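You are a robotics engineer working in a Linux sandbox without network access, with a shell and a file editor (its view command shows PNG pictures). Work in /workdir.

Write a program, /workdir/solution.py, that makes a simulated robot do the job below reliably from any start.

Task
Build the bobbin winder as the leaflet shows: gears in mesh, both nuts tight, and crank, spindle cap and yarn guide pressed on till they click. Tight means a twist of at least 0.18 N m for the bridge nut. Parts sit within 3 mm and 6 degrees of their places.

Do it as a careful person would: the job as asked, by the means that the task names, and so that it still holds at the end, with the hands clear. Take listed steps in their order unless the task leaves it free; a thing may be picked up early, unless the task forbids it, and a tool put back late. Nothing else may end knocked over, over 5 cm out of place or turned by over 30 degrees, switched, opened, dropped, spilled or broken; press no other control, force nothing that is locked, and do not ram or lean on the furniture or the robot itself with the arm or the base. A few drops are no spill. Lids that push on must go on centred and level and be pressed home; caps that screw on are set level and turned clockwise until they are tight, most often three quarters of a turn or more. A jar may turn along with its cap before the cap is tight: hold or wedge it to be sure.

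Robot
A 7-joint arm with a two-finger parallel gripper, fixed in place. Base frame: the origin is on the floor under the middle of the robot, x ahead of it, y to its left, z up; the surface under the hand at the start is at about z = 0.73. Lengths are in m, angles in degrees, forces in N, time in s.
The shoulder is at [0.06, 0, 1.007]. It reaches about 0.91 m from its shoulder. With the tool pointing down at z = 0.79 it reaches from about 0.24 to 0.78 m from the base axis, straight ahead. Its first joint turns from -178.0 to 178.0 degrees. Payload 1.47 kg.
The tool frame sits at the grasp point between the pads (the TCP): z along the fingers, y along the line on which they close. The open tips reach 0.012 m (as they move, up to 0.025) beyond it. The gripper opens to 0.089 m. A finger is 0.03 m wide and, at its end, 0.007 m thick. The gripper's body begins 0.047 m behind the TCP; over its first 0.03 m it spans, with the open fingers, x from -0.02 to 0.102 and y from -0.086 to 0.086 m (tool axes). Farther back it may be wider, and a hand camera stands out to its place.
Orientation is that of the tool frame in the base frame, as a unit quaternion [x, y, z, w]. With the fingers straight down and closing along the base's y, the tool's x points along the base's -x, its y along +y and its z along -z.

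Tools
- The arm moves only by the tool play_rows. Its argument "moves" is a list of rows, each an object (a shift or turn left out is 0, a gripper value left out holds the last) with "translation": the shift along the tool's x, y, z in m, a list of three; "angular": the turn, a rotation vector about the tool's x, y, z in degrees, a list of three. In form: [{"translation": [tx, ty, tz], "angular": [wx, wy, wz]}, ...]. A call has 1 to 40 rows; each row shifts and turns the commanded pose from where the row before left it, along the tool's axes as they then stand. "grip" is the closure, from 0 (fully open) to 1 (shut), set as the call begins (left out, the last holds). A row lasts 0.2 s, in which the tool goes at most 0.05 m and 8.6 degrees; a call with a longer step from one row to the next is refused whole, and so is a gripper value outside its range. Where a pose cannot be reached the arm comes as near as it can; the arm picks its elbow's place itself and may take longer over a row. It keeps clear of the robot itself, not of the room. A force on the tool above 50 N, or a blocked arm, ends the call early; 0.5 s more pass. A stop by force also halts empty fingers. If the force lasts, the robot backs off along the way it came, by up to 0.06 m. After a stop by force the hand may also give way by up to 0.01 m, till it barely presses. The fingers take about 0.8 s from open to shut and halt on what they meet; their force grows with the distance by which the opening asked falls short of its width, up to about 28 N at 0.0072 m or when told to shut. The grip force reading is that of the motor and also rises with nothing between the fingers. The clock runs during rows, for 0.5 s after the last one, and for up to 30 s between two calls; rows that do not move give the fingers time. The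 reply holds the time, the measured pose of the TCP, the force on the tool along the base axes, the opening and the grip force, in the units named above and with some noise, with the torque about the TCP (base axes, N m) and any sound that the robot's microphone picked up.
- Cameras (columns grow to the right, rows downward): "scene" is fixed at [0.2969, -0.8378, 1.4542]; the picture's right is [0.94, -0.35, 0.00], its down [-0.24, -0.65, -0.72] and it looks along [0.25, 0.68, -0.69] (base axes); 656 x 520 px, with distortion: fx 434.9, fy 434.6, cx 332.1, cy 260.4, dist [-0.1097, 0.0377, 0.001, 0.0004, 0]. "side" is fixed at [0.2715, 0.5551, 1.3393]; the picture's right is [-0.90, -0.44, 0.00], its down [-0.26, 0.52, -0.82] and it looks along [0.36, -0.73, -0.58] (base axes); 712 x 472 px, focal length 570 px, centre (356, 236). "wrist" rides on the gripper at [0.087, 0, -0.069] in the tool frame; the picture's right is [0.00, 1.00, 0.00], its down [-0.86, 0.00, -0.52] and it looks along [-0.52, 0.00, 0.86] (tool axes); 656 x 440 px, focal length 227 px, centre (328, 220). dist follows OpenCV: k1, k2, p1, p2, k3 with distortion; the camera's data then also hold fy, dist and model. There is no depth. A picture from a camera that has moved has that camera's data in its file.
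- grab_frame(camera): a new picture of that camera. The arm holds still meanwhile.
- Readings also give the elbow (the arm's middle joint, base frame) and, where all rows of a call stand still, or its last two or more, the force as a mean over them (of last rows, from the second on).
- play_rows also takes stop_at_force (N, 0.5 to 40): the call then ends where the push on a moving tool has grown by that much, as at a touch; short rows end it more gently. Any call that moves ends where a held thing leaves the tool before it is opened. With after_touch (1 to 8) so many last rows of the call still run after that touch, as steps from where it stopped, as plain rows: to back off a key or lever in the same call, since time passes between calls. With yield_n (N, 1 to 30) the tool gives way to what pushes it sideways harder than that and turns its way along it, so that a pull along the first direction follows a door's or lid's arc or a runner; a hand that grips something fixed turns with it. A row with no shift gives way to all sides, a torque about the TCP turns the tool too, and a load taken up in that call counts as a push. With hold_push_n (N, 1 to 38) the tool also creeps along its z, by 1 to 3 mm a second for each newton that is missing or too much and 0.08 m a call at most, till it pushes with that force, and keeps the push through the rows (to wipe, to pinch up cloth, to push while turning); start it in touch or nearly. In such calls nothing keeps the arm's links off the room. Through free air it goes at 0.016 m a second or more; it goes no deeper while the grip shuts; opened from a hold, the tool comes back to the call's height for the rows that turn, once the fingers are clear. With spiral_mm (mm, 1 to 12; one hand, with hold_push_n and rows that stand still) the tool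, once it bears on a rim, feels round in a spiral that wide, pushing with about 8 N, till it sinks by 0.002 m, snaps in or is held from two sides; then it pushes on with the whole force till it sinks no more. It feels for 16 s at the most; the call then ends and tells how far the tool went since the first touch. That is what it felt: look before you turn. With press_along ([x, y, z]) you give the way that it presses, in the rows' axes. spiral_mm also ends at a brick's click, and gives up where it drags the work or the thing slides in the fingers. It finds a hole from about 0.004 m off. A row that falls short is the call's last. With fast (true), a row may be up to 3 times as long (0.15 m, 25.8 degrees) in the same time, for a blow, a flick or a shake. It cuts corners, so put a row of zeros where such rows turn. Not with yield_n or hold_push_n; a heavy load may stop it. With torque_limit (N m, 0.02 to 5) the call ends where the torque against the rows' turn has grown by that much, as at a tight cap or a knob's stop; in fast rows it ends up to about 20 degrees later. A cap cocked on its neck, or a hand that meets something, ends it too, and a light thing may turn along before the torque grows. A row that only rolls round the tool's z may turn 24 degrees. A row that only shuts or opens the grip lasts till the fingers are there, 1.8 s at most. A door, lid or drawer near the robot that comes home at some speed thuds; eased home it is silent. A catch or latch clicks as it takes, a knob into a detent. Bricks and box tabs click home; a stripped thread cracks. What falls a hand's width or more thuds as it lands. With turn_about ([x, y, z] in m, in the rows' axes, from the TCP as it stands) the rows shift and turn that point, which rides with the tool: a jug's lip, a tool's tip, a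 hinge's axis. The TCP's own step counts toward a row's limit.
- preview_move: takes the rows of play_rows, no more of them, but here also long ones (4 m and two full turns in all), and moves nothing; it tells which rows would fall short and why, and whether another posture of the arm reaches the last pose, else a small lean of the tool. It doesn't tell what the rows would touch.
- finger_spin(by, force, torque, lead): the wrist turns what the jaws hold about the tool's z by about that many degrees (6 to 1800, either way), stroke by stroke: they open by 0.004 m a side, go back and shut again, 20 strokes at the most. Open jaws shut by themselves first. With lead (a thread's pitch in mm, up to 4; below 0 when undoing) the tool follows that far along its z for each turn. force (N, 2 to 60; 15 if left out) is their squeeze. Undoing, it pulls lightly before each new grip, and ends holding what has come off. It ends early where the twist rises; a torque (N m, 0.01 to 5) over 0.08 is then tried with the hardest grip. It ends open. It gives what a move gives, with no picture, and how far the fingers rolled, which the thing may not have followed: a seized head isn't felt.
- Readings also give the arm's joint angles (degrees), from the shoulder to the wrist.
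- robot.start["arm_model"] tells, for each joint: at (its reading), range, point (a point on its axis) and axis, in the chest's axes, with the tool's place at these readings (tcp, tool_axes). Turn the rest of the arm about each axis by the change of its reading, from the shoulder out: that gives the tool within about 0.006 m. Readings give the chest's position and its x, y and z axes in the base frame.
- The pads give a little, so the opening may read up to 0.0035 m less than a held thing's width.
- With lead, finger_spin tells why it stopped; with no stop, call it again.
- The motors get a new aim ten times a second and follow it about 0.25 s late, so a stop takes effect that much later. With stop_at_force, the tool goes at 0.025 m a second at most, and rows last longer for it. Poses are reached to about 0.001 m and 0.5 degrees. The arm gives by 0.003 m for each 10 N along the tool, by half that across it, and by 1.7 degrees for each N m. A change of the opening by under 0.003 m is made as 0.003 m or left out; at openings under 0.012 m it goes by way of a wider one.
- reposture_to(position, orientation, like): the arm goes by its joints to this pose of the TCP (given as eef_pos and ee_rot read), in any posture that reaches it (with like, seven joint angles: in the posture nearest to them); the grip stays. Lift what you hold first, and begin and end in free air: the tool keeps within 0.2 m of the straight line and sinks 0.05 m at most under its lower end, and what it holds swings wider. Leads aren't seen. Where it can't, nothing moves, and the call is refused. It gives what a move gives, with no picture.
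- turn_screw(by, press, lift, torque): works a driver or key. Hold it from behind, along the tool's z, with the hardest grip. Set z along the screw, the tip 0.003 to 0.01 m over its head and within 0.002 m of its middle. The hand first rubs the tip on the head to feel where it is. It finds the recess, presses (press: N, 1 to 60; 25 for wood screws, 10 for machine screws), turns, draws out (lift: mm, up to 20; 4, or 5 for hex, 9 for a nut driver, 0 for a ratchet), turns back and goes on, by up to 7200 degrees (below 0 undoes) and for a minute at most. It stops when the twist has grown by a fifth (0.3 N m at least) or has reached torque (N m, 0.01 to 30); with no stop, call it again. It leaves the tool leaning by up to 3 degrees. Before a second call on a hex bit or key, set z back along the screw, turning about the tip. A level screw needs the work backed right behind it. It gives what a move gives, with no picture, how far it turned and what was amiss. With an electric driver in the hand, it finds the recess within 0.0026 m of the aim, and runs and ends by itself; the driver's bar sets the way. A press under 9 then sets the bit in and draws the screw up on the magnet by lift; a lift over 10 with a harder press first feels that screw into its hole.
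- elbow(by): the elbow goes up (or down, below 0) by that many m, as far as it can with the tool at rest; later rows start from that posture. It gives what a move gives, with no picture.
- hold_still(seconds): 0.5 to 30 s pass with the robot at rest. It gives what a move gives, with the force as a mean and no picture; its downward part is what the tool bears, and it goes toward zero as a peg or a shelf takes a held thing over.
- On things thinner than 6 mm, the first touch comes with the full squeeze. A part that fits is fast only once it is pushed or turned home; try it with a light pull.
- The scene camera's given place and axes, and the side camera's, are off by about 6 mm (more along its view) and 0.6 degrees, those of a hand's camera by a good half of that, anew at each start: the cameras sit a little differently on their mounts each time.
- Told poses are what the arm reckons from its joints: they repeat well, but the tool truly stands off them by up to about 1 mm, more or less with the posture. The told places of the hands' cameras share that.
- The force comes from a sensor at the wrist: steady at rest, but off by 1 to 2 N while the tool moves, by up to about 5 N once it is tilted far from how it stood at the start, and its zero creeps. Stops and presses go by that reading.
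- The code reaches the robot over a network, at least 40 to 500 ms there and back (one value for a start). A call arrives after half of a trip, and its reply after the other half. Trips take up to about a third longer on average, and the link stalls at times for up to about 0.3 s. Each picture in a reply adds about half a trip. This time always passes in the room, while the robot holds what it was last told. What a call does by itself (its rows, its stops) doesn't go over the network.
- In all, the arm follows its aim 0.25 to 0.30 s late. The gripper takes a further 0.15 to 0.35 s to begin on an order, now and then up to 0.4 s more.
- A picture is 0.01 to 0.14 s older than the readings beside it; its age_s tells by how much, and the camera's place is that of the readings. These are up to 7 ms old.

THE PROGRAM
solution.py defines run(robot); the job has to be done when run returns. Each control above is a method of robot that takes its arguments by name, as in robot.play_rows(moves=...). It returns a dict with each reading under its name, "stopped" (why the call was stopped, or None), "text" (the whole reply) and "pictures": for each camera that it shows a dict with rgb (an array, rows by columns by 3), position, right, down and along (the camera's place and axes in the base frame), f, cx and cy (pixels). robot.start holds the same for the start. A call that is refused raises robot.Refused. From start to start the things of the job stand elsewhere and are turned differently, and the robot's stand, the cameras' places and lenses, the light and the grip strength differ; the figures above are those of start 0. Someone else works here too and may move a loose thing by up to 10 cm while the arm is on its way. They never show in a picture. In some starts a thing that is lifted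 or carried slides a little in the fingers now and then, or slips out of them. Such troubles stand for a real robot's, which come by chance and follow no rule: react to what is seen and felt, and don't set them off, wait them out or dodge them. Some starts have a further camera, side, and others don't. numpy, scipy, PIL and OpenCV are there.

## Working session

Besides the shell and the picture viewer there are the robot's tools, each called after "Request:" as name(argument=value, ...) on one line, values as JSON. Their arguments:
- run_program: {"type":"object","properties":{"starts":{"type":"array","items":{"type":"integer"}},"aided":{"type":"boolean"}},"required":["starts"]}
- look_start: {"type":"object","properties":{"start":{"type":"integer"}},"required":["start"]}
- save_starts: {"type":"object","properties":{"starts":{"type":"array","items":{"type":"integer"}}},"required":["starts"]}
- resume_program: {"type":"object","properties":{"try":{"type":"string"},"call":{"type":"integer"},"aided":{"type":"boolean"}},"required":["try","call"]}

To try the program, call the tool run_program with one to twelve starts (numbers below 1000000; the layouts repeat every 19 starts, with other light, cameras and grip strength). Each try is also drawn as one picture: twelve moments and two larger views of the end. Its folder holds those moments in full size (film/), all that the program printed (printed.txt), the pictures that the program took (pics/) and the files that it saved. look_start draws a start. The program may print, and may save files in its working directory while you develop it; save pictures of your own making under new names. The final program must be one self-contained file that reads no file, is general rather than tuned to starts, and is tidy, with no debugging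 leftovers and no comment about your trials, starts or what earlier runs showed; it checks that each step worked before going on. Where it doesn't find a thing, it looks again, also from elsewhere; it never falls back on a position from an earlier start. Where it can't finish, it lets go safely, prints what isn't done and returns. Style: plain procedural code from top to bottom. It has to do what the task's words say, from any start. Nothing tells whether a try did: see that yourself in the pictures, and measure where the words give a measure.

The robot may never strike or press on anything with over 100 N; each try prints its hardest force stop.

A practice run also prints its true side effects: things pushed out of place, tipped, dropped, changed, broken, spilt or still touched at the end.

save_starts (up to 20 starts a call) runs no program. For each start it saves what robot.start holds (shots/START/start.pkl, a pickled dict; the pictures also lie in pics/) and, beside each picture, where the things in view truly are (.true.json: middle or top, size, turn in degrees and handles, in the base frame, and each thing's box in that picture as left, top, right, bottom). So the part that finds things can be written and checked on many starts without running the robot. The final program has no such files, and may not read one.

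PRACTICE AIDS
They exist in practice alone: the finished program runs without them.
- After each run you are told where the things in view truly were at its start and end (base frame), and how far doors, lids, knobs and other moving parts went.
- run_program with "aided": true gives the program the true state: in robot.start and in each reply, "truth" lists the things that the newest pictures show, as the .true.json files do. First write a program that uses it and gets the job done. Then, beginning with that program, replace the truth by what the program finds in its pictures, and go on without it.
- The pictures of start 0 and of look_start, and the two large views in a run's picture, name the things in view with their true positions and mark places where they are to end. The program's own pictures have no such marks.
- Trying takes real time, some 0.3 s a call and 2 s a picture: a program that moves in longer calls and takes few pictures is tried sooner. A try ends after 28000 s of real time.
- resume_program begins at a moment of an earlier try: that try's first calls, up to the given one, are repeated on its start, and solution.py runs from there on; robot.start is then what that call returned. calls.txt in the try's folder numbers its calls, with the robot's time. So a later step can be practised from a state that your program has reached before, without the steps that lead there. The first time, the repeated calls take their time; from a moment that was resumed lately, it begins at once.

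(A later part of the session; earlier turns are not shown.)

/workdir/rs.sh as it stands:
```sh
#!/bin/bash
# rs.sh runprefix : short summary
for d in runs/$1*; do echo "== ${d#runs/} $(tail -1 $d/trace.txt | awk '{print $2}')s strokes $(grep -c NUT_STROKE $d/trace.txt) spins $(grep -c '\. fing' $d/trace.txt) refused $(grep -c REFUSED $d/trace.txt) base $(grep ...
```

Request:
run_program(starts=[119,117,118,129,115,116,123,124], aided=true)

```text
start 119: the program ran to its end; ended at 1413 s after 760 calls; force stops 0; side effects: none; picture: runs/031_start119/film.png
truly, at the start (base frame, m): spindle gear middle [0.468, 0.402, 0.8], turned -175.0 degrees; double gear middle [0.689, 0.347, 0.748], turned -155.0 degrees; large gear middle [0.427, 0.156, 0.768], turned -108.0 degrees; spacer middle [0.719, 0.191, 0.749], turned -50.0 degrees; spacer middle [0.713, 0.474, 0.749], turned -90.0 degrees; bridge middle [0.683, 0.038, 0.735], turned 87.0 degrees; drive collar middle [0.461, 0.035, 0.736], turned 7.0 degrees; wooden bobbin middle [0.632, -0.162, 0.763], turned -7.0 degrees; tension disc middle [0.518, -0.094, 0.734], turned -63.0 degrees; tension weight middle [0.47, -0.159, 0.739], turned -156.0 degrees; bridge nut middle [0.531, -0.246, 0.736], turned -28.0 degrees; bridge nut middle [0.7, -0.209, 0.736], turned 25.0 degrees; crank middle [0.733, -0.286, 0.741], turned -145.0 degrees; spindle cap middle [0.42, -0.117, 0.739], turned -35.0 degrees; yarn guide middle [0.387, -0.06, 0.738], turned -95.0 degrees; winder base middle [0.563, 0.11, 0.766], turned -90.0 degrees
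truly, at the end (base frame, m): spindle gear middle [0.563, 0.07, 0.81], turned 149.0 degrees; double gear middle [0.563, 0.122, 0.758], turned 151.0 degrees; large gear middle [0.563, 0.182, 0.778], turned -110.0 degrees; spacer middle [0.563, 0.246, 0.759], turned 25.0 degrees; spacer middle [0.563, 0.029, 0.759], turned -75.0 degrees; bridge middle [0.563, 0.137, 0.783], turned -90.0 degrees; drive collar middle [0.563, 0.07, 0.798], turned 25.0 degrees; wooden bobbin middle [0.563, 0.07, 0.837], turned 23.0 degrees; tension disc middle [0.535, -0.02, 0.774], turned 12.0 degrees; tension weight middle [0.535, -0.02, 0.788], turned -141.0 degrees; bridge nut middle [0.563, 0.028, 0.794], turned 39.0 degrees; bridge nut middle [0.563, 0.245, 0.794], turned 42.0 degrees; crank middle [0.563, 0.162, 0.826], turned -91.0 degrees; spindle cap middle [0.563, 0.07, 0.88], turned -27.0 degrees; yarn guide middle [0.591, -0.02, 0.775], turned -94.0 degrees; winder base middle [0.563, 0.11, 0.766], turned -90.0 degrees
truly, parts that move: light switch rocker turns from -7 (shut) to 7 (open) degrees: 7 at the start, 7 to 7 on the way, 7 at the end
[1131] Beginning again: something is no longer where it was.
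[1349] Beginning again: the yarn guide needed a second look.
[1413] The bobbin winder is built.

start 117: the program ran to its end; ended at 1530 s after 761 calls; force stops 0; side effects: none; picture: runs/031_start117/film.png
truly, at the start (base frame, m): spindle gear middle [0.419, 0.386, 0.8], turned -87.0 degrees; double gear middle [0.398, 0.084, 0.748], turned -57.0 degrees; large gear middle [0.454, 0.272, 0.768], turned -50.0 degrees; spacer middle [0.696, 0.346, 0.749], turned -131.0 degrees; spacer middle [0.72, 0.076, 0.749], turned 114.0 degrees; bridge middle [0.657, 0.044, 0.735], turned -86.0 degrees; drive collar middle [0.702, -0.115, 0.736], turned -67.0 degrees; wooden bobbin middle [0.637, -0.295, 0.763], turned 4.0 degrees; tension disc middle [0.745, -0.27, 0.734], turned 41.0 degrees; tension weight middle [0.502, -0.287, 0.739], turned 125.0 degrees; bridge nut middle [0.437, -0.221, 0.736], turned -150.0 degrees; bridge nut middle [0.522, -0.23, 0.736], turned -154.0 degrees; crank middle [0.381, -0.049, 0.741], turned -110.0 degrees; spindle cap middle [0.612, -0.238, 0.739], turned 135.0 degrees; yarn guide middle [0.863, -0.305, 0.738], turned -106.0 degrees; winder base middle [0.563, 0.01, 0.766], turned -90.0 degrees
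truly, at the end (base frame, m): spindle gear middle [0.562, -0.03, 0.81], turned -134.0 degrees; double gear middle [0.562, 0.022, 0.758], turned -73.0 degrees; large gear middle [0.561, 0.082, 0.778], turned -64.0 degrees; spacer middle [0.563, -0.072, 0.759], turned -100.0 degrees; spacer middle [0.56, 0.145, 0.759], turned -156.0 degrees; bridge middle [0.562, 0.036, 0.783], turned -90.0 degrees; drive collar middle [0.563, -0.031, 0.798], turned -50.0 degrees; wooden bobbin middle [0.563, -0.031, 0.837], turned 36.0 degrees; tension disc middle [0.535, -0.12, 0.774], turned 70.0 degrees; tension weight middle [0.535, -0.12, 0.788], turned 139.0 degrees; bridge nut middle [0.563, -0.072, 0.794], turned -130.0 degrees; bridge nut middle [0.561, 0.145, 0.794], turned -139.0 degrees; crank middle [0.561, 0.062, 0.826], turned -91.0 degrees; spindle cap middle [0.562, -0.03, 0.88], turned 166.0 degrees; yarn guide middle [0.591, -0.12, 0.775], turned -86.0 degrees; winder base middle [0.562, 0.01, 0.766], turned -90.0 degrees
[1380] Beginning again: the yarn guide needed a second look.
[1421] Beginning again: something is no longer where it was.
[1529] The bobbin winder is built.

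start 118: the program ran to its end; ended at 1600 s after 766 calls; force stops 0; side effects: none; picture: runs/031_start118/film.png
truly, at the start (base frame, m): spindle gear middle [0.515, 0.126, 0.8], turned 55.0 degrees; double gear middle [0.663, 0.055, 0.748], turned 24.0 degrees; large gear middle [0.338, 0.094, 0.768], turned 24.0 degrees; spacer middle [0.772, 0.056, 0.749], turned -17.0 degrees; spacer middle [0.683, 0.247, 0.749], turned -13.0 degrees; bridge middle [0.732, -0.139, 0.735], turned -97.0 degrees; drive collar middle [0.419, -0.548, 0.736], turned -107.0 degrees; wooden bobbin middle [0.635, -0.577, 0.763], turned -110.0 degrees; tension disc middle [0.773, -0.438, 0.734], turned 133.0 degrees; tension weight middle [0.35, -0.522, 0.739], turned 52.0 degrees; bridge nut middle [0.414, -0.125, 0.736], turned -134.0 degrees; bridge nut middle [0.589, -0.679, 0.736], turned 161.0 degrees; crank middle [0.531, -0.417, 0.741], turned 22.0 degrees; spindle cap middle [0.317, -0.339, 0.739], turned 150.0 degrees; yarn guide middle [0.71, -0.326, 0.738], turned 50.0 degrees; winder base middle [0.563, -0.19, 0.766], turned -90.0 degrees
truly, at the end (base frame, m): spindle gear middle [0.56, -0.23, 0.81], turned 12.0 degrees; double gear middle [0.56, -0.178, 0.758], turned 0.0 degrees; large gear middle [0.56, -0.118, 0.778], turned -9.0 degrees; spacer middle [0.559, -0.272, 0.759], turned 42.0 degrees; spacer middle [0.561, -0.054, 0.759], turned 56.0 degrees; bridge middle [0.561, -0.162, 0.783], turned -90.0 degrees; drive collar middle [0.56, -0.23, 0.798], turned -50.0 degrees; wooden bobbin middle [0.56, -0.231, 0.837], turned -150.0 degrees; tension disc middle [0.531, -0.319, 0.774], turned 58.0 degrees; tension weight middle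 [0.532, -0.32, 0.788], turned 83.0 degrees; bridge nut middle [0.561, -0.055, 0.794], turned -99.0 degrees; bridge nut middle [0.559, -0.272, 0.794], turned 103.0 degrees; crank middle [0.56, -0.138, 0.826], turned -91.0 degrees; spindle cap middle [0.56, -0.23, 0.88], turned -180.0 degrees; yarn guide middle [0.587, -0.32, 0.775], turned -132.0 degrees; winder base middle [0.56, -0.19, 0.766], turned -90.0 degrees
[353] Beginning again: the spacer needed a second look.
[730] Beginning again: the nut needed a second look.
[1600] The bobbin winder is built.

start 129: the program ran to its end; ended at 1502 s after 850 calls; force stops 0; side effects: none; picture: runs/031_start129/film.png
truly, at the start (base frame, m): spindle gear middle [0.397, 0.434, 0.8], turned 141.0 degrees; double gear middle [0.781, 0.401, 0.748], turned -129.0 degrees; large gear middle [0.478, 0.23, 0.768], turned 71.0 degrees; spacer middle [0.591, 0.465, 0.749], turned 37.0 degrees; spacer middle [0.633, 0.307, 0.749], turned 2.0 degrees; bridge middle [0.749, 0.071, 0.735], turned -92.0 degrees; drive collar middle [0.54, -0.348, 0.736], turned 171.0 degrees; wooden bobbin middle [0.739, -0.328, 0.763], turned 5.0 degrees; tension disc middle [0.431, -0.016, 0.734], turned 152.0 degrees; tension weight middle [0.617, -0.283, 0.739], turned -90.0 degrees; bridge nut middle [0.644, -0.15, 0.736], turned -87.0 degrees; bridge nut middle [0.848, -0.149, 0.736], turned -38.0 degrees; crank middle [0.491, -0.263, 0.741], turned 122.0 degrees; spindle cap middle [0.519, -0.026, 0.739], turned 0.0 degrees; yarn guide middle [0.696, 0.02, 0.738], turned 30.0 degrees
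truly, at the end (base frame, m): spindle gear middle [0.613, 0.02, 0.81], turned 107.0 degrees; double gear middle [0.613, 0.072, 0.758], turned -158.0 degrees; large gear middle [0.613, 0.132, 0.778], turned 63.0 degrees; spacer middle [0.613, -0.022, 0.759], turned 52.0 degrees; spacer middle [0.613, 0.196, 0.759], turned 62.0 degrees; bridge middle [0.613, 0.087, 0.783], turned -90.0 degrees; drive collar middle [0.614, 0.02, 0.798], turned 171.0 degrees; wooden bobbin middle [0.614, 0.02, 0.837], turned 32.0 degrees; tension disc middle [0.585, -0.07, 0.774], turned -179.0 degrees; tension weight middle [0.586, -0.07, 0.788], turned -61.0 degrees; bridge nut middle [0.613, 0.195, 0.794], turned -113.0 degrees; bridge nut middle [0.613, -0.022, 0.794], turned 12.0 degrees; crank middle [0.614, 0.112, 0.826], turned -89.0 degrees; spindle cap middle [0.613, 0.02, 0.88], turned 0.0 degrees; yarn guide middle [0.641, -0.07, 0.775], turned -64.0 degrees; winder base middle [0.613, 0.06, 0.766], turned -90.0 degrees
[877] Beginning again: the crank slipped out of the fingers.
[1089] Beginning again: the bobbin slipped out of the fingers.
[1242] Beginning again: the spindle cap needed a second look.
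[1332] Beginning again: the tension disc needed a second look.
[1434] Beginning again: the yarn guide needed a second look.
[1502] The bobbin winder is built.

start 115: the program ran to its end; ended at 1271 s after 672 calls; force stops 0; side effects: none; picture: runs/031_start115/film.png
truly, at the start (base frame, m): spindle gear middle [0.457, -0.043, 0.8], turned -110.0 degrees; double gear middle [0.729, 0.145, 0.748], turned -88.0 degrees; large gear middle [0.488, 0.25, 0.768], turned 28.0 degrees; spacer middle [0.743, 0.074, 0.749], turned -129.0 degrees; spacer middle [0.643, 0.411, 0.749], turned -100.0 degrees; bridge middle [0.702, -0.091, 0.735], turned -89.0 degrees; drive collar middle [0.593, -0.269, 0.736], turned 131.0 degrees; wooden bobbin middle [0.742, -0.431, 0.763], turned -158.0 degrees; tension disc middle [0.596, -0.448, 0.734], turned -66.0 degrees; tension weight middle [0.619, -0.35, 0.739], turned 38.0 degrees; bridge nut middle [0.502, -0.131, 0.736], turned 11.0 degrees; bridge nut middle [0.835, -0.287, 0.736], turned -141.0 degrees; crank middle [0.45, -0.411, 0.741], turned 160.0 degrees; spindle cap middle [0.504, -0.346, 0.739], turned -52.0 degrees; yarn guide middle [0.42, -0.288, 0.738], turned -147.0 degrees; winder base middle [0.613, -0.04, 0.766], turned -90.0 degrees
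truly, at the end (base frame, m): spindle gear middle [0.613, -0.08, 0.81], turned -129.0 degrees; double gear middle [0.612, -0.028, 0.758], turned -96.0 degrees; large gear middle [0.613, 0.032, 0.778], turned -8.0 degrees; spacer middle [0.613, 0.095, 0.759], turned 141.0 degrees; spacer middle [0.613, -0.122, 0.759], turned -70.0 degrees; bridge middle [0.612, -0.014, 0.783], turned -90.0 degrees; drive collar middle [0.613, -0.08, 0.798], turned 144.0 degrees; wooden bobbin middle [0.613, -0.08, 0.837], turned 157.0 degrees; tension disc middle [0.585, -0.17, 0.774], turned 9.0 degrees; tension weight middle [0.585, -0.169, 0.788], turned 53.0 degrees; bridge nut middle [0.612, 0.095, 0.794], turned 60.0 degrees; bridge nut middle [0.613, -0.122, 0.794], turned 147.0 degrees; crank middle [0.613, 0.012, 0.826], turned -90.0 degrees; spindle cap middle [0.613, -0.08, 0.88], turned -22.0 degrees; yarn guide middle [0.641, -0.17, 0.775], turned -93.0 degrees; winder base middle [0.613, -0.04, 0.766], turned -90.0 degrees
[1210] Beginning again: the yarn guide needed a second look.
[1271] The bobbin winder is built.

start 116: the program ran to its end; ended at 1334 s after 742 calls; force stops 0; side effects: none; picture: runs/031_start116/film.png
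truly, at the start (base frame, m): spindle gear middle [0.391, 0.195, 0.8], turned -68.0 degrees; double gear middle [0.559, 0.312, 0.748], turned -75.0 degrees; large gear middle [0.354, 0.096, 0.768], turned -8.0 degrees; spacer middle [0.554, 0.204, 0.749], turned 141.0 degrees; spacer middle [0.612, 0.23, 0.749], turned 20.0 degrees; bridge middle [0.697, -0.028, 0.735], turned 76.0 degrees; drive collar middle [0.813, -0.325, 0.736], turned 161.0 degrees; wooden bobbin middle [0.666, -0.469, 0.763], turned -177.0 degrees; tension disc middle [0.624, -0.208, 0.734], turned -99.0 degrees; tension weight middle [0.686, -0.317, 0.739], turned 117.0 degrees; bridge nut middle [0.576, -0.368, 0.736], turned 176.0 degrees; bridge nut middle [0.442, -0.216, 0.736], turned -64.0 degrees; crank middle [0.447, -0.013, 0.741], turned 112.0 degrees; spindle cap middle [0.503, -0.358, 0.739], turned -129.0 degrees; yarn guide middle [0.515, -0.195, 0.738], turned -8.0 degrees; locking pin middle [0.496, 0.503, 0.758], turned -90.0 degrees
truly, at the end (base frame, m): spindle gear middle [0.562, -0.03, 0.81], turned -123.0 degrees; double gear middle [0.562, 0.022, 0.758], turned -99.0 degrees; large gear middle [0.563, 0.082, 0.778], turned -17.0 degrees; spacer middle [0.562, 0.146, 0.759], turned -144.0 degrees; spacer middle [0.561, -0.072, 0.759], turned 50.0 degrees; bridge middle [0.562, 0.037, 0.783], turned -91.0 degrees; drive collar middle [0.562, -0.031, 0.798], turned -114.0 degrees; wooden bobbin middle [0.562, -0.03, 0.837], turned -101.0 degrees; tension disc middle [0.534, -0.12, 0.774], turned -84.0 degrees; tension weight middle [0.534, -0.12, 0.788], turned 132.0 degrees; bridge nut middle [0.562, -0.072, 0.794], turned -179.0 degrees; bridge nut middle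 [0.563, 0.145, 0.794], turned -33.0 degrees; crank middle [0.563, 0.062, 0.826], turned -90.0 degrees; spindle cap middle [0.562, -0.03, 0.88], turned -85.0 degrees; yarn guide middle [0.589, -0.12, 0.775], turned -72.0 degrees; winder base middle [0.562, 0.01, 0.766], turned -90.0 degrees
truly, parts that move: light switch rocker turns from -7 (shut) to 7 (open) degrees: 7 at the start, 7 to 7 on the way, 7 at the end
[1186] Beginning again: the tension disc needed a second look.
[1265] Beginning again: the yarn guide needed a second look.
[1333] The bobbin winder is built.

start 123: the program ran to its end; ended at 1580 s after 728 calls; force stops 0; side effects: none; picture: runs/031_start123/film.png
truly, at the start (base frame, m): spindle gear middle [0.831, 0.373, 0.8], turned -68.0 degrees; double gear middle [0.383, 0.086, 0.748], turned 54.0 degrees; large gear middle [0.646, 0.367, 0.769], turned -178.0 degrees; spacer middle [0.526, 0.229, 0.749], turned -59.0 degrees; spacer middle [0.442, 0.364, 0.749], turned 157.0 degrees; bridge middle [0.673, -0.001, 0.735], turned 82.0 degrees; drive collar middle [0.439, -0.029, 0.736], turned -106.0 degrees; wooden bobbin middle [0.407, -0.169, 0.763], turned 33.0 degrees; tension disc middle [0.708, -0.292, 0.734], turned -6.0 degrees; tension weight middle [0.556, -0.366, 0.739], turned -60.0 degrees; bridge nut middle [0.477, -0.088, 0.736], turned 94.0 degrees; bridge nut middle [0.513, -0.423, 0.736], turned -135.0 degrees; crank middle [0.689, -0.357, 0.741], turned -169.0 degrees; spindle cap middle [0.546, -0.221, 0.739], turned 136.0 degrees; yarn guide middle [0.537, -0.311, 0.738], turned -108.0 degrees; locking pin middle [0.496, 0.503, 0.758], turned -90.0 degrees
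truly, at the end (base frame, m): spindle gear middle [0.563, -0.03, 0.81], turned -92.0 degrees; double gear middle [0.562, 0.022, 0.758], turned 45.0 degrees; large gear middle [0.562, 0.082, 0.778], turned 165.0 degrees; spacer middle [0.563, 0.145, 0.759], turned 1.0 degrees; spacer middle [0.562, -0.072, 0.759], turned 172.0 degrees; bridge middle [0.562, 0.037, 0.783], turned -90.0 degrees; drive collar middle [0.562, -0.03, 0.798], turned -92.0 degrees; wooden bobbin middle [0.563, -0.03, 0.837], turned 63.0 degrees; tension disc middle [0.534, -0.12, 0.774], turned 54.0 degrees; tension weight middle [0.535, -0.12, 0.788], turned -45.0 degrees; bridge nut middle [0.562, 0.145, 0.794], turned 96.0 degrees; bridge nut middle [0.562, -0.072, 0.794], turned 154.0 degrees; crank middle [0.562, 0.062, 0.826], turned -91.0 degrees; spindle cap middle [0.563, -0.03, 0.88], turned 168.0 degrees; yarn guide middle [0.59, -0.12, 0.775], turned -64.0 degrees; winder base middle [0.562, 0.01, 0.766], turned -90.0 degrees
[1216] Beginning again: something is no longer where it was.
[1505] Beginning again: the yarn guide needed a second look.
[1579] The bobbin winder is built.

start 124: the program ran to its end; ended at 1326 s after 752 calls; force stops 0; side effects: none; picture: runs/031_start124/film.png
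truly, at the start (base frame, m): spindle gear middle [0.521, 0.355, 0.8], turned 51.0 degrees; double gear middle [0.64, 0.394, 0.748], turned 167.0 degrees; large gear middle [0.496, 0.188, 0.768], turned 179.0 degrees; spacer middle [0.668, 0.254, 0.749], turned -87.0 degrees; spacer middle [0.69, -0.08, 0.749], turned -18.0 degrees; bridge middle [0.765, 0.003, 0.735], turned -94.0 degrees; drive collar middle [0.477, -0.154, 0.736], turned -64.0 degrees; wooden bobbin middle [0.749, -0.339, 0.763], turned -106.0 degrees; tension disc middle [0.404, -0.346, 0.734], turned -46.0 degrees; tension weight middle [0.426, -0.399, 0.739], turned 3.0 degrees; bridge nut middle [0.558, -0.38, 0.736], turned 46.0 degrees; bridge nut middle [0.531, -0.213, 0.736], turned -2.0 degrees; crank middle [0.608, -0.475, 0.741], turned -10.0 degrees; spindle cap middle [0.645, -0.286, 0.739], turned 137.0 degrees; yarn guide middle [0.58, -0.312, 0.738], turned 156.0 degrees; winder base middle [0.613, -0.04, 0.766], turned -90.0 degrees
truly, at the end (base frame, m): spindle gear middle [0.611, -0.08, 0.81], turned -10.0 degrees; double gear middle [0.611, -0.028, 0.758], turned 142.0 degrees; large gear middle [0.61, 0.032, 0.778], turned 154.0 degrees; spacer middle [0.61, 0.096, 0.759], turned -26.0 degrees; spacer middle [0.611, -0.122, 0.759], turned 40.0 degrees; bridge middle [0.611, -0.013, 0.783], turned -89.0 degrees; drive collar middle [0.612, -0.081, 0.798], turned -65.0 degrees; wooden bobbin middle [0.612, -0.08, 0.837], turned -130.0 degrees; tension disc middle [0.585, -0.17, 0.774], turned 75.0 degrees; tension weight middle [0.585, -0.17, 0.788], turned 49.0 degrees; bridge nut middle [0.612, -0.122, 0.794], turned 54.0 degrees; bridge nut middle [0.609, 0.095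, 0.794], turned 5.0 degrees; crank middle [0.612, 0.012, 0.826], turned -85.0 degrees; spindle cap middle [0.611, -0.08, 0.88], turned 161.0 degrees; yarn guide middle [0.64, -0.169, 0.775], turned -115.0 degrees; winder base middle [0.611, -0.04, 0.766], turned -89.0 degrees
[395] Beginning again: the nut needed a second look.
[1195] Beginning again: the tension disc needed a second look.
[1260] Beginning again: the yarn guide needed a second look.
[1325] The bobbin winder is built.
```

View /workdir/runs/031_start124/film.png

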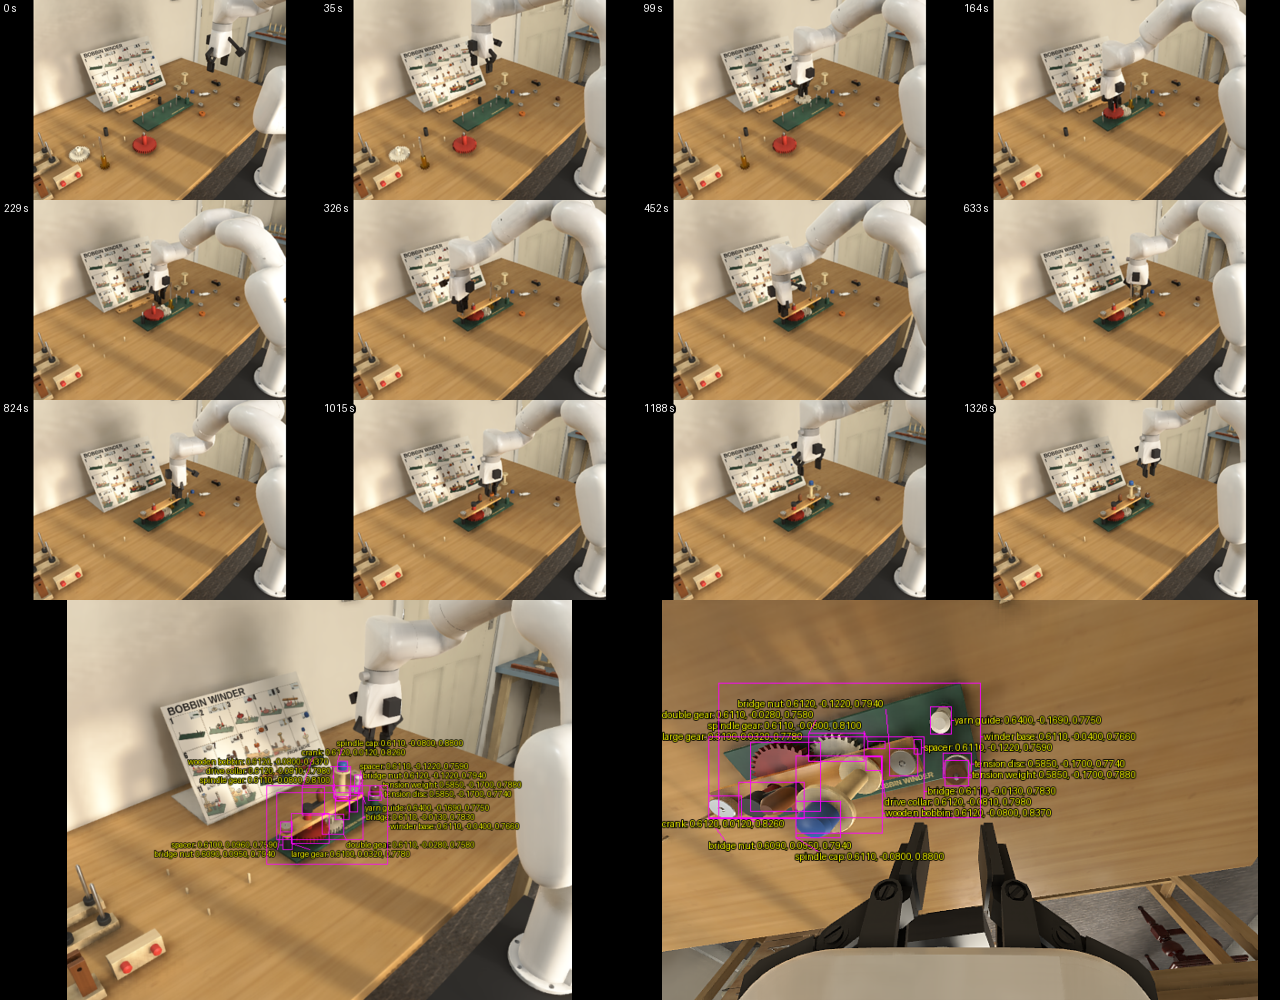

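```bash
cd /workdir && ./rs.sh 031_ && grep -n "DO_STEP" runs/031_start124/trace.txt
```

```text
== 031_start115 1271.2s strokes 45 spins 2 refused 0 base 
 637 1210.6  the yarn guide needed a second look.
 672 1271.2  The bobbin winder is built.
== 031_start116 1333.6s strokes 47 spins 4 refused 0 base 
 645 1186.3  the tension disc needed a second look.
 700 1265.0  the yarn guide needed a second look.
 742 1333.6  The bobbin winder is built.
== 031_start117 1529.6s strokes 48 spins 2 refused 0 base 
 677 1380.8  the yarn guide needed a second look.
 698 1421.9  something is no longer where it was.
 761 1529.6  The bobbin winder is built.
== 031_start118 1600.3s strokes 45 spins 2 refused 1 base  [-0.8 -0.2 0. ] [-1.3 0. 0. ]
 177 353.2  the spacer needed a second look.
 335 730.5  the nut needed a second look.
 765 1600.3  The bobbin winder is built.
== 031_start119 1413.0s strokes 48 spins 3 refused 0 base 
 587 1131.5  something is no longer where it was.
 724 1349.2  the yarn guide needed a second look.
 760 1413.0  The bobbin winder is built.
== 031_start123 1579.9s strokes 47 spins 2 refused 0 base 
 538 1216.5  something is no longer where it was.
 691 1505.0  the yarn guide needed a second look.
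 728 1579.9  The bobbin winder is built.
== 031_start124 1325.5s strokes 46 spins 3 refused 0 base  [-1.3 0.2 0. ]
 225 395.3  the nut needed a second look.
 669 1195.1  the tension disc needed a second look.
 712 1260.7  the yarn guide needed a second look.
 752 1325.5  The bobbin winder is built.
== 031_start129 1502.4s strokes 45 spins 2 refused 1 base  [ 1.1 -0.3 0. ]
 465 877.5  the crank slipped out of the fingers.
 595 1089.2  the bobbin slipped out of the fingers.
 696 1242.0  the spindle cap needed a second look.
 749 1332.9  the tension disc needed a second look.
 809 1434.1  the yarn guide needed a second look.
 849 1502.4  The bobbin winder is built.
2:   0    0.0  DO_STEP double gear
96:  60  110.1  DO_STEP -> True (207s)
97:  60  110.1  DO_STEP spindle gear
130:  79  139.1  DO_STEP -> True (22s)
131:  79  139.1  DO_STEP large gear
169: 103  176.2  DO_STEP -> True (41s)
170: 103  176.2  DO_STEP spacer
206: 125  212.6  DO_STEP -> True (34s)
207: 125  212.6  DO_STEP spacer
247: 150  257.4  DO_STEP -> True (46s)
248: 150  257.4  DO_STEP bridge
284: 174  297.4  DO_STEP -> True (29s)
285: 174  297.4  DO_STEP nut
430: 281  544.8  DO_STEP -> True (364s)
431: 281  544.8  DO_STEP nut
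672: 461  850.3  DO_STEP -> True (476s)
673: 461  850.3  DO_STEP crank
784: 534  970.6  DO_STEP -> True (111s)
785: 534  970.6  DO_STEP drive collar
821: 557 1018.2  DO_STEP -> True (82s)
822: 557 1018.2  DO_STEP bobbin
891: 601 1093.4  DO_STEP -> True (94s)
892: 601 1093.4  DO_STEP spindle cap
945: 635 1143.5  DO_STEP -> True (60s)
946: 635 1143.5  DO_STEP tension disc
1003: 672 1199.9  DO_STEP -> True (48s)
1004: 672 1199.9  DO_STEP yarn guide
1080: 725 1284.2  DO_STEP -> True (92s)
1081: 725 1284.2  DO_STEP tension weight
1119: 750 1322.1  DO_STEP -> True (55s)
```

```bash
cd /workdir && sed -n 673,784p runs/031_start124/trace.txt | cut -c1-230
```

```text
 461  850.3  DO_STEP crank
 461  850.3   CHOOSE_PART -> (array([ 0.6082, -0.4748,  0.7411]), 'az -101 tilt 24', 0.079, array([ 0.3275, -0.47  ])) (1s)
 462  853.0   . play 1 grip=0.11 p [0.6117, -0.1221, 0.8761] F [-0.2, 0.5, -0.3] Tz 0.01 o 0.0787 g 0.1 q [-5, 23, -8, 102, 4, 55, 43] 
 463  854.5   . repo 0 p [0.6161, -0.4367, 0.8756] F [0.8, 0.8, -0.2] Tz -0.02 o 0.0787 g 0.1 q [-32, 47, 0, 68, -27, 60, 83] 
 464  855.7   . play 3 p [0.6163, -0.4354, 0.8378] F [0.7, 0.1, 0.0] Tz -0.03 o 0.0787 g 0.0 q [-31, 49, -1, 70, -28, 55, 85] 
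 465  855.7   LOOK -> (50, '') (1s)
 465  855.7   IS_THERE -> crank True 0.55 err [0.5 0.1 0.1] tilt 90 (0s)
 466  857.7   . play 6 p [0.6111, -0.4591, 0.7868] F [0.6, 0.2, -0.3] Tz -0.03 o 0.0787 g 0.1 q [-33, 55, -2, 68, -28, 50, 84] 
 467  858.9   . play 3 p [0.6119, -0.4582, 0.7879] F [0.7, 0.0, -0.3] Tz -0.05 o 0.0787 g 0.0 q [-33, 55, -2, 68, -28, 50, 84] 
 468  858.9   LOOK -> (51, '') (1s)
 468  858.9   IS_THERE -> crank True 0.57 err [0.6 0.4 0.1] tilt 90 (0s)
 469  860.3   . play 3 p [0.6116, -0.4582, 0.7874] F [0.4, 0.2, -0.3] Tz -0.02 o 0.0787 g 0.1 q [-33, 56, -2, 67, -28, 51, 84] 
 470  861.5   . play 3 p [0.6111, -0.4589, 0.7872] F [0.5, 0.3, -0.3] Tz -0.03 o 0.0787 g 0.0 q [-33, 55, -2, 69, -28, 49, 84] 
 471  864.3    . play 11 stop_a=4 p [0.6083, -0.473, 0.7563] F [0.6, 0.2, -0.4] Tz -0.02 o 0.0787 g 0.1 q [-34, 60, -2, 66, -28, 47, 83] 
 471  864.3   FEEL_WAY -> short 0.4 (1s)
 472  866.0   . play 1 grip=1.0 p [0.6085, -0.4729, 0.7566] F [0.7, 0.3, 0.1] Tz -0.03 o 0.0636 g 27.9 q [-34, 60, -3, 65, -28, 48, 83] 
 473  868.5    . play 9 stop_a=6 p [0.6088, -0.4727, 0.7864] F [0.7, 0.5, -0.6] Tz -0.04 o 0.0636 g 28.3 q [-34, 57, -2, 66, -28, 50, 82] 
 473  868.5   FEEL_WAY -> short 0.2 (2s)
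 473  868.5   SET_DOWN 
 474  869.7    . play 1 p [0.6091, -0.4724, 0.8071] F [0.4, 0.3, -0.1] Tz -0.02 o 0.0636 g 28.0 q [-34, 55, -2, 66, -27, 51, 81] 
 475  873.9    . repo 0 p [0.3508, -0.4545, 0.8062] F [0.1, 0.1, -0.4] Tz -0.02 o 0.0636 g 27.3 q [-60, 20, 0, 125, 48, 24, -87] 
 476  875.1    . play 3 p [0.3497, -0.4547, 0.7813] F [0.2, 0.2, -0.1] Tz -0.03 o 0.0636 g 27.9 q [-62, 24, 2, 124, 51, 22, -91] 
 477  878.7     . play 18 stop_a=3 p [0.3511, -0.4559, 0.7569] F [0.1, -0.2, -0.1] Tz -0.01 o 0.0636 g 27.6 q [-63, 27, 4, 123, 55, 19, -95] stopped in row 15: touch
 477  878.7    FEEL_WAY -> short 7.3 (3s)
 477  878.7    LET_GO 
 478  879.9     . play 1 grip=0.18 p [0.3512, -0.4559, 0.7569] F [0.0, -0.1, -0.1] Tz -0.01 o 0.0727 g 0.0 q [-63, 27, 4, 123, 55, 19, -95] 
 479  881.9     . play 7 p [0.326, -0.4486, 0.8104] F [0.5, 0.3, -0.2] Tz -0.04 o 0.0727 g 0.1 q [-62, 17, 0, 128, 49, 25, -90] 
 479  881.9   CHOOSE_PART -> (array([ 0.3522, -0.4552,  0.7411]), 'az -15 tilt -35', 0.079, array([ 0.3275, -0.49  ])) (0s)
 480  883.2   . play 1 p [0.326, -0.4483, 0.8301] F [0.2, 0.4, 0.1] Tz -0.05 o 0.0727 g 0.1 q [-61, 14, -1, 129, 45, 27, -87] 
 481  884.4   . play 1 grip=0.11 p [0.326, -0.4484, 0.8302] F [0.4, 0.3, 0.1] Tz -0.05 o 0.0787 g 0.0 q [-62, 14, -1, 129, 45, 27, -87] 
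 482  887.0   . repo 0 p [0.407, -0.4701, 0.8288] F [0.7, 1.0, 0.3] Tz 0.14 o 0.0787 g 0.0 q [-46, 63, -1, 44, -17, 103, -30] 
 483  888.2   . play 3 p [0.4077, -0.4711, 0.8304] F [0.8, 0.8, 0.4] Tz 0.12 o 0.0787 g 0.1 q [-46, 63, -1, 43, -17, 104, -30] 
 484  888.2   LOOK -> (52, '') (1s)
 484  888.2   IS_THERE -> crank True 0.57 err [-1.4 -0.1  0.1] tilt 90 (0s)
 484  888.2   IS_THERE -> tension disc True 0.52 err [ 0.6 -1.2  0.5] tilt 0 (0s)
 484  888.2   IS_THERE -> tension weight True 0.69 err [-0.1  1.3  0. ] tilt 0 (0s)
 485  890.2   . play 6 p [0.3759, -0.462, 0.7846] F [0.8, 0.8, 0.1] Tz 0.12 o 0.0787 g 0.1 q [-47, 56, -1, 64, -17, 91, -28] 
 486  891.4   . play 3 p [0.377, -0.4627, 0.7847] F [0.9, 0.7, 0.2] Tz 0.12 o 0.0787 g 0.1 q [-48, 56, -1, 63, -17, 91, -28] 
 487  891.4   LOOK -> (53, '') (1s)
 487  891.4   IS_THERE -> crank True 0.65 err [-1.6  0.3  0.1] tilt 90 (0s)
 487  891.4   IS_THERE -> tension disc True 0.54 err [ 1.1 -1.7  0.5] tilt 0 (0s)
 487  891.4   IS_THERE -> tension weight True 0.65 err [-0.1  2.4  0. ] tilt 0 (0s)
 488  892.8   . play 3 p [0.3757, -0.4625, 0.7854] F [0.6, 0.7, -0.1] Tz 0.11 o 0.0787 g 0.0 q [-48, 56, -1, 63, -17, 91, -28] 
 489  894.0   . play 3 p [0.3764, -0.4632, 0.7845] F [0.9, 0.9, -0.1] Tz 0.14 o 0.0787 g 0.0 q [-47, 56, -1, 63, -17, 91, -28] 
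 490  896.8    . play 11 stop_a=4 p [0.3563, -0.4564, 0.7564] F [0.7, 0.6, 0.0] Tz 0.11 o 0.0787 g 0.0 q [-48, 54, -1, 71, -18, 85, -27] 
 490  896.8   FEEL_WAY -> short -0.2 (1s)
 491  898.7   . play 1 grip=1.0 p [0.3562, -0.4564, 0.7566] F [0.6, 0.5, 0.1] Tz 0.11 o 0.0636 g 27.8 q [-48, 54, -1, 71, -18, 85, -27] 
 492  901.1    . play 9 stop_a=6 p [0.3562, -0.4566, 0.7865] F [0.9, 0.6, -0.2] Tz 0.11 o 0.0636 g 27.3 q [-48, 52, -1, 71, -18, 88, -28] 
 492  901.1   FEEL_WAY -> short 0.1 (2s)
 492  901.1   SET_DOWN 
 493  902.8    . play 3 p [0.3563, -0.4566, 0.8975] F [0.6, 0.8, 0.2] Tz 0.12 o 0.0636 g 28.0 q [-47, 44, -2, 65, -17, 100, -32] 
 494  906.4    . repo 0 p [0.3365, -0.4667, 0.8961] F [0.9, 0.1, -0.4] Tz -0.12 o 0.0636 g 27.6 q [-62, 14, -1, 148, -10, -37, 4] 
 495  908.0    . play 5 p [0.3379, -0.4684, 0.7795] F [1.0, 0.0, -0.3] Tz -0.13 o 0.0636 g 27.7 q [-60, 39, -2, 142, -6, -56, 1] 
 496  911.6     . play 18 stop_a=3 p [0.3367, -0.4675, 0.7542] F [0.8, -0.1, 0.8] Tz -0.08 o 0.0636 g 27.3 q [-60, 44, -2, 139, -7, -58, 1] stopped in row 15: touch
 496  911.6    FEEL_WAY -> short 6.3 (3s)
 496  911.6    LET_GO 
 497  912.6     . play 1 grip=0.18 p [0.3367, -0.4676, 0.7542] F [0.8, -0.3, 0.3] Tz -0.09 o 0.0727 g 0.0 q [-60, 44, -2, 139, -7, -58, 1] 
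 498  914.6     . play 7 p [0.3093, -0.4268, 0.7889] F [0.9, 0.0, -0.2] Tz -0.11 o 0.0727 g 0.0 q [-60, 35, -3, 152, -8, -61, 1] 
 498  914.6   CHOOSE_PART -> (array([ 0.3457, -0.48  ,  0.75  ]), 'az -150 tilt 0', 0.038, False) (0s)
 499  916.0   . play 2 p [0.3096, -0.4265, 0.8473] F [1.2, 0.0, -0.4] Tz -0.14 o 0.0727 g 0.1 q [-60, 20, -4, 156, -9, -51, 2] 
 500  917.5   . play 1 grip=0.57 p [0.3096, -0.4266, 0.8471] F [0.8, 0.0, 0.1] Tz -0.11 o 0.0377 g 0.0 q [-60, 20, -4, 156, -8, -51, 2] 
 501  920.2   . repo 0 p [0.3279, -0.4904, 0.8466] F [0.5, 0.5, 0.1] Tz 0.0 o 0.0377 g 0.1 q [-60, 24, -2, 105, 1, 50, 88] 
 502  921.4   . play 3 p [0.3279, -0.4904, 0.8477] F [0.4, 0.2, 0.0] Tz 0.0 o 0.0377 g 0.1 q [-60, 24, -2, 105, 1, 50, 88] 
 503  921.4   LOOK -> (54, '') (1s)
 503  921.4   IS_THERE -> crank True 0.66 err [ 0.9 -0.1  0. ] tilt 0 (0s)
 504  923.4   . play 6 p [0.3271, -0.4896, 0.7929] F [0.9, 0.0, -0.1] Tz 0.0 o 0.0377 g 0.0 q [-60, 30, -2, 107, 2, 44, 88] 
 505  924.6   . play 3 p [0.3281, -0.4909, 0.7921] F [0.5, 0.2, -0.1] Tz 0.01 o 0.0377 g 0.0 q [-59, 30, -2, 106, 2, 44, 88] 
 506  924.6   LOOK -> (55, '') (1s)
 506  924.6   IS_THERE -> crank True 0.68 err [1.9 0.3 0. ] tilt 0 (0s)
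 507  925.9   . play 3 p [0.3286, -0.4899, 0.792] F [0.5, 0.2, -0.1] Tz 0.01 o 0.0377 g 0.2 q [-59, 30, -2, 107, 2, 43, 88] 
 508  927.1   . play 3 p [0.3288, -0.4902, 0.7932] F [0.3, 0.4, 0.2] Tz 0.0 o 0.0377 g 0.1 q [-59, 30, -2, 107, 2, 44, 88] 
 509  929.9    . play 11 stop_a=4 p [0.3293, -0.4898, 0.7574] F [0.2, 0.1, 0.1] Tz 0.02 o 0.0377 g 0.1 q [-59, 34, -3, 107, 2, 39, 88] 
 509  929.9   FEEL_WAY -> short -0.1 (1s)
 510  931.1   . play 1 grip=1.0 p [0.3294, -0.4899, 0.7575] F [0.1, 0.0, 0.1] Tz 0.01 o 0.024 g 27.8 q [-59, 34, -3, 107, 2, 39, 88] 
 511  933.5    . play 9 stop_a=6 p [0.3289, -0.4895, 0.7875] F [0.2, 0.5, -0.5] Tz 0.01 o 0.024 g 27.6 q [-58, 30, -3, 107, 2, 43, 88] 
 511  933.5   FEEL_WAY -> short 0.0 (2s)
 511  933.5   THREAD_ON 
 512  935.7    . play 4 p [0.3283, -0.4888, 0.9382] F [0.5, 0.4, -0.8] Tz 0.01 o 0.024 g 27.7 q [-59, 18, -2, 98, 1, 64, 89] 
 513  940.0    . repo 0 p [0.6105, 0.0322, 0.9386] F [0.7, 0.4, -0.2] Tz 0.01 o 0.024 g 27.8 q [2, 17, 2, 100, -1, 63, -87] 
 514  941.6    . play 4 p [0.611, 0.0318, 0.8648] F [0.3, 0.3, -0.1] Tz 0.0 o 0.024 g 27.8 q [1, 22, 2, 106, -1, 52, -87] 
 515  941.6    LOOK -> (56, 'err [-1.7 -0.4  1.3] tilt 4') (1s)
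 516  943.2    . play 4 p [0.6107, 0.0324, 0.8496] F [0.3, 0.4, 0.3] Tz 0.01 o 0.024 g 27.5 q [1, 23, 2, 107, -1, 50, -87] 
 517  944.4    . play 3 p [0.6103, 0.0317, 0.8496] F [0.3, 0.4, 0.1] Tz 0.01 o 0.024 g 27.7 q [1, 23, 2, 107, -1, 50, -86] 
 518  946.8     . play 12 stop_a=4 p [0.6107, 0.0314, 0.8347] F [0.3, 0.2, -0.1] Tz 0.01 o 0.024 g 27.8 q [1, 24, 2, 108, -1, 48, -87] stopped in row 9: touch
 518  946.8    FEEL_WAY -> short 7.7 (6s)
 518  946.8   LET_GO 
 519  948.0    . play 1 grip=0.64 p [0.6108, 0.0312, 0.8349] F [0.5, 0.4, 0.3] Tz 0.01 o 0.0319 g 0.1 q [1, 24, 2, 108, -1, 48, -87] 
 520  949.8    . play 6 p [0.6102, 0.0316, 0.8952] F [0.4, 0.4, 0.4] Tz 0.0 o 0.0319 g 0.1 q [1, 19, 3, 104, -1, 56, -87] 
 521  949.8   LOOK -> (57, '') (1s)
 521  949.8    RATING crank 0.71 1
 521  949.8   IS_SEATED -> crank True err [-1.1 -1.2  0.5] tilt 0 (0s)
 521  949.8   BASE_AS_SEEN -> True gain 0.04 err [ 0.7  0.6 -0.3] tilt 0 (0s)
 521  949.8   PRESS_HOME 
 522  951.6    . play 1 p [0.6105, 0.0315, 0.8973] F [0.2, 0.1, 0.1] Tz 0.0 o 0.0319 g 0.0 q [1, 19, 3, 104, -1, 57, -87] 
 523  953.0    . play 1 grip=1.0 p [0.6107, 0.0315, 0.8975] F [0.4, 0.0, 0.1] Tz 0.0 o 0.0 g 22.6 q [1, 19, 3, 104, -1, 57, -87] 
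 524  955.5    . repo 0 p [0.6106, 0.0324, 0.8973] F [0.8, 0.4, 0.2] Tz 0.0 o 0.0 g 22.1 q [4, 19, 0, 104, 0, 57, 2] 
 525  956.7    . play 3 p [0.6105, 0.0323, 0.8974] F [0.8, 0.5, 0.1] Tz 0.0 o 0.0 g 22.3 q [4, 19, 0, 104, 0, 57, 2] 
 526  956.7    LOOK -> (58, '') (1s)
 526  956.7     RATING crank 0.72 1
 526  956.7    IS_SEATED -> crank True err [-1.1 -1.2  0.5] tilt 0 (0s)
 526  956.7    BASE_AS_SEEN -> True gain 0.01 err [ 0.7  0.6 -0.3] tilt 0 (0s)
 527  958.6    . play 5 p [0.6108, 0.0332, 0.8626] F [0.7, 0.3, -0.2] Tz 0.01 o 0.0 g 21.8 q [4, 22, 0, 106, 0, 52, 2] 
 528  960.8     . play 10 stop_a=3 p [0.6105, 0.0325, 0.8479] F [0.7, 0.0, 0.6] Tz 0.01 o 0.0 g 22.1 q [4, 23, 0, 107, 0, 50, 2] stopped in row 8: touch
 528  960.8    FEEL_WAY -> short 5.2 (3s)
 529  962.6    . play 6 hold_p=12 p [0.6111, 0.0323, 0.8473] F [-2.5, 0.1, 12.1] Tz 0.01 o 0.0 g 21.8 q [4, 23, 0, 107, 0, 50, 2] 
 530  964.4    . play 6 hold_p=20 p [0.6111, 0.0323, 0.8471] F [-4.2, -0.7, 20.6] Tz 0.02 o 0.0 g 21.8 q [4, 23, 0, 107, 0, 49, 2] 
 531  966.2    . play 6 hold_p=27 p [0.6108, 0.0324, 0.8461] F [-7.7, -0.7, 30.1] Tz 0.01 o 0.0 g 22.4 q [4, 23, 0, 107, 0, 49, 2] heard: snap
 532  968.0    . play 6 p [0.6063, 0.0326, 0.8785] F [0.5, 0.2, 0.0] Tz 0.01 o 0.0 g 22.0 q [4, 20, 0, 106, 0, 55, 3] 
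 533  969.4    . play 4 p [0.6107, 0.0318, 0.8977] F [0.3, 0.4, 0.2] Tz 0.01 o 0.0 g 22.1 q [4, 19, 0, 104, 0, 57, 2] 
 534  970.6    . play 3 p [0.611, 0.0333, 0.8975] F [0.4, 0.7, 0.3] Tz 0.01 o 0.0 g 21.8 q [4, 19, 0, 104, 0, 57, 3] 
 534  970.6   PRESS_HOME -> None (29s)
 534  970.6  DO_STEP -> True (111s)
```

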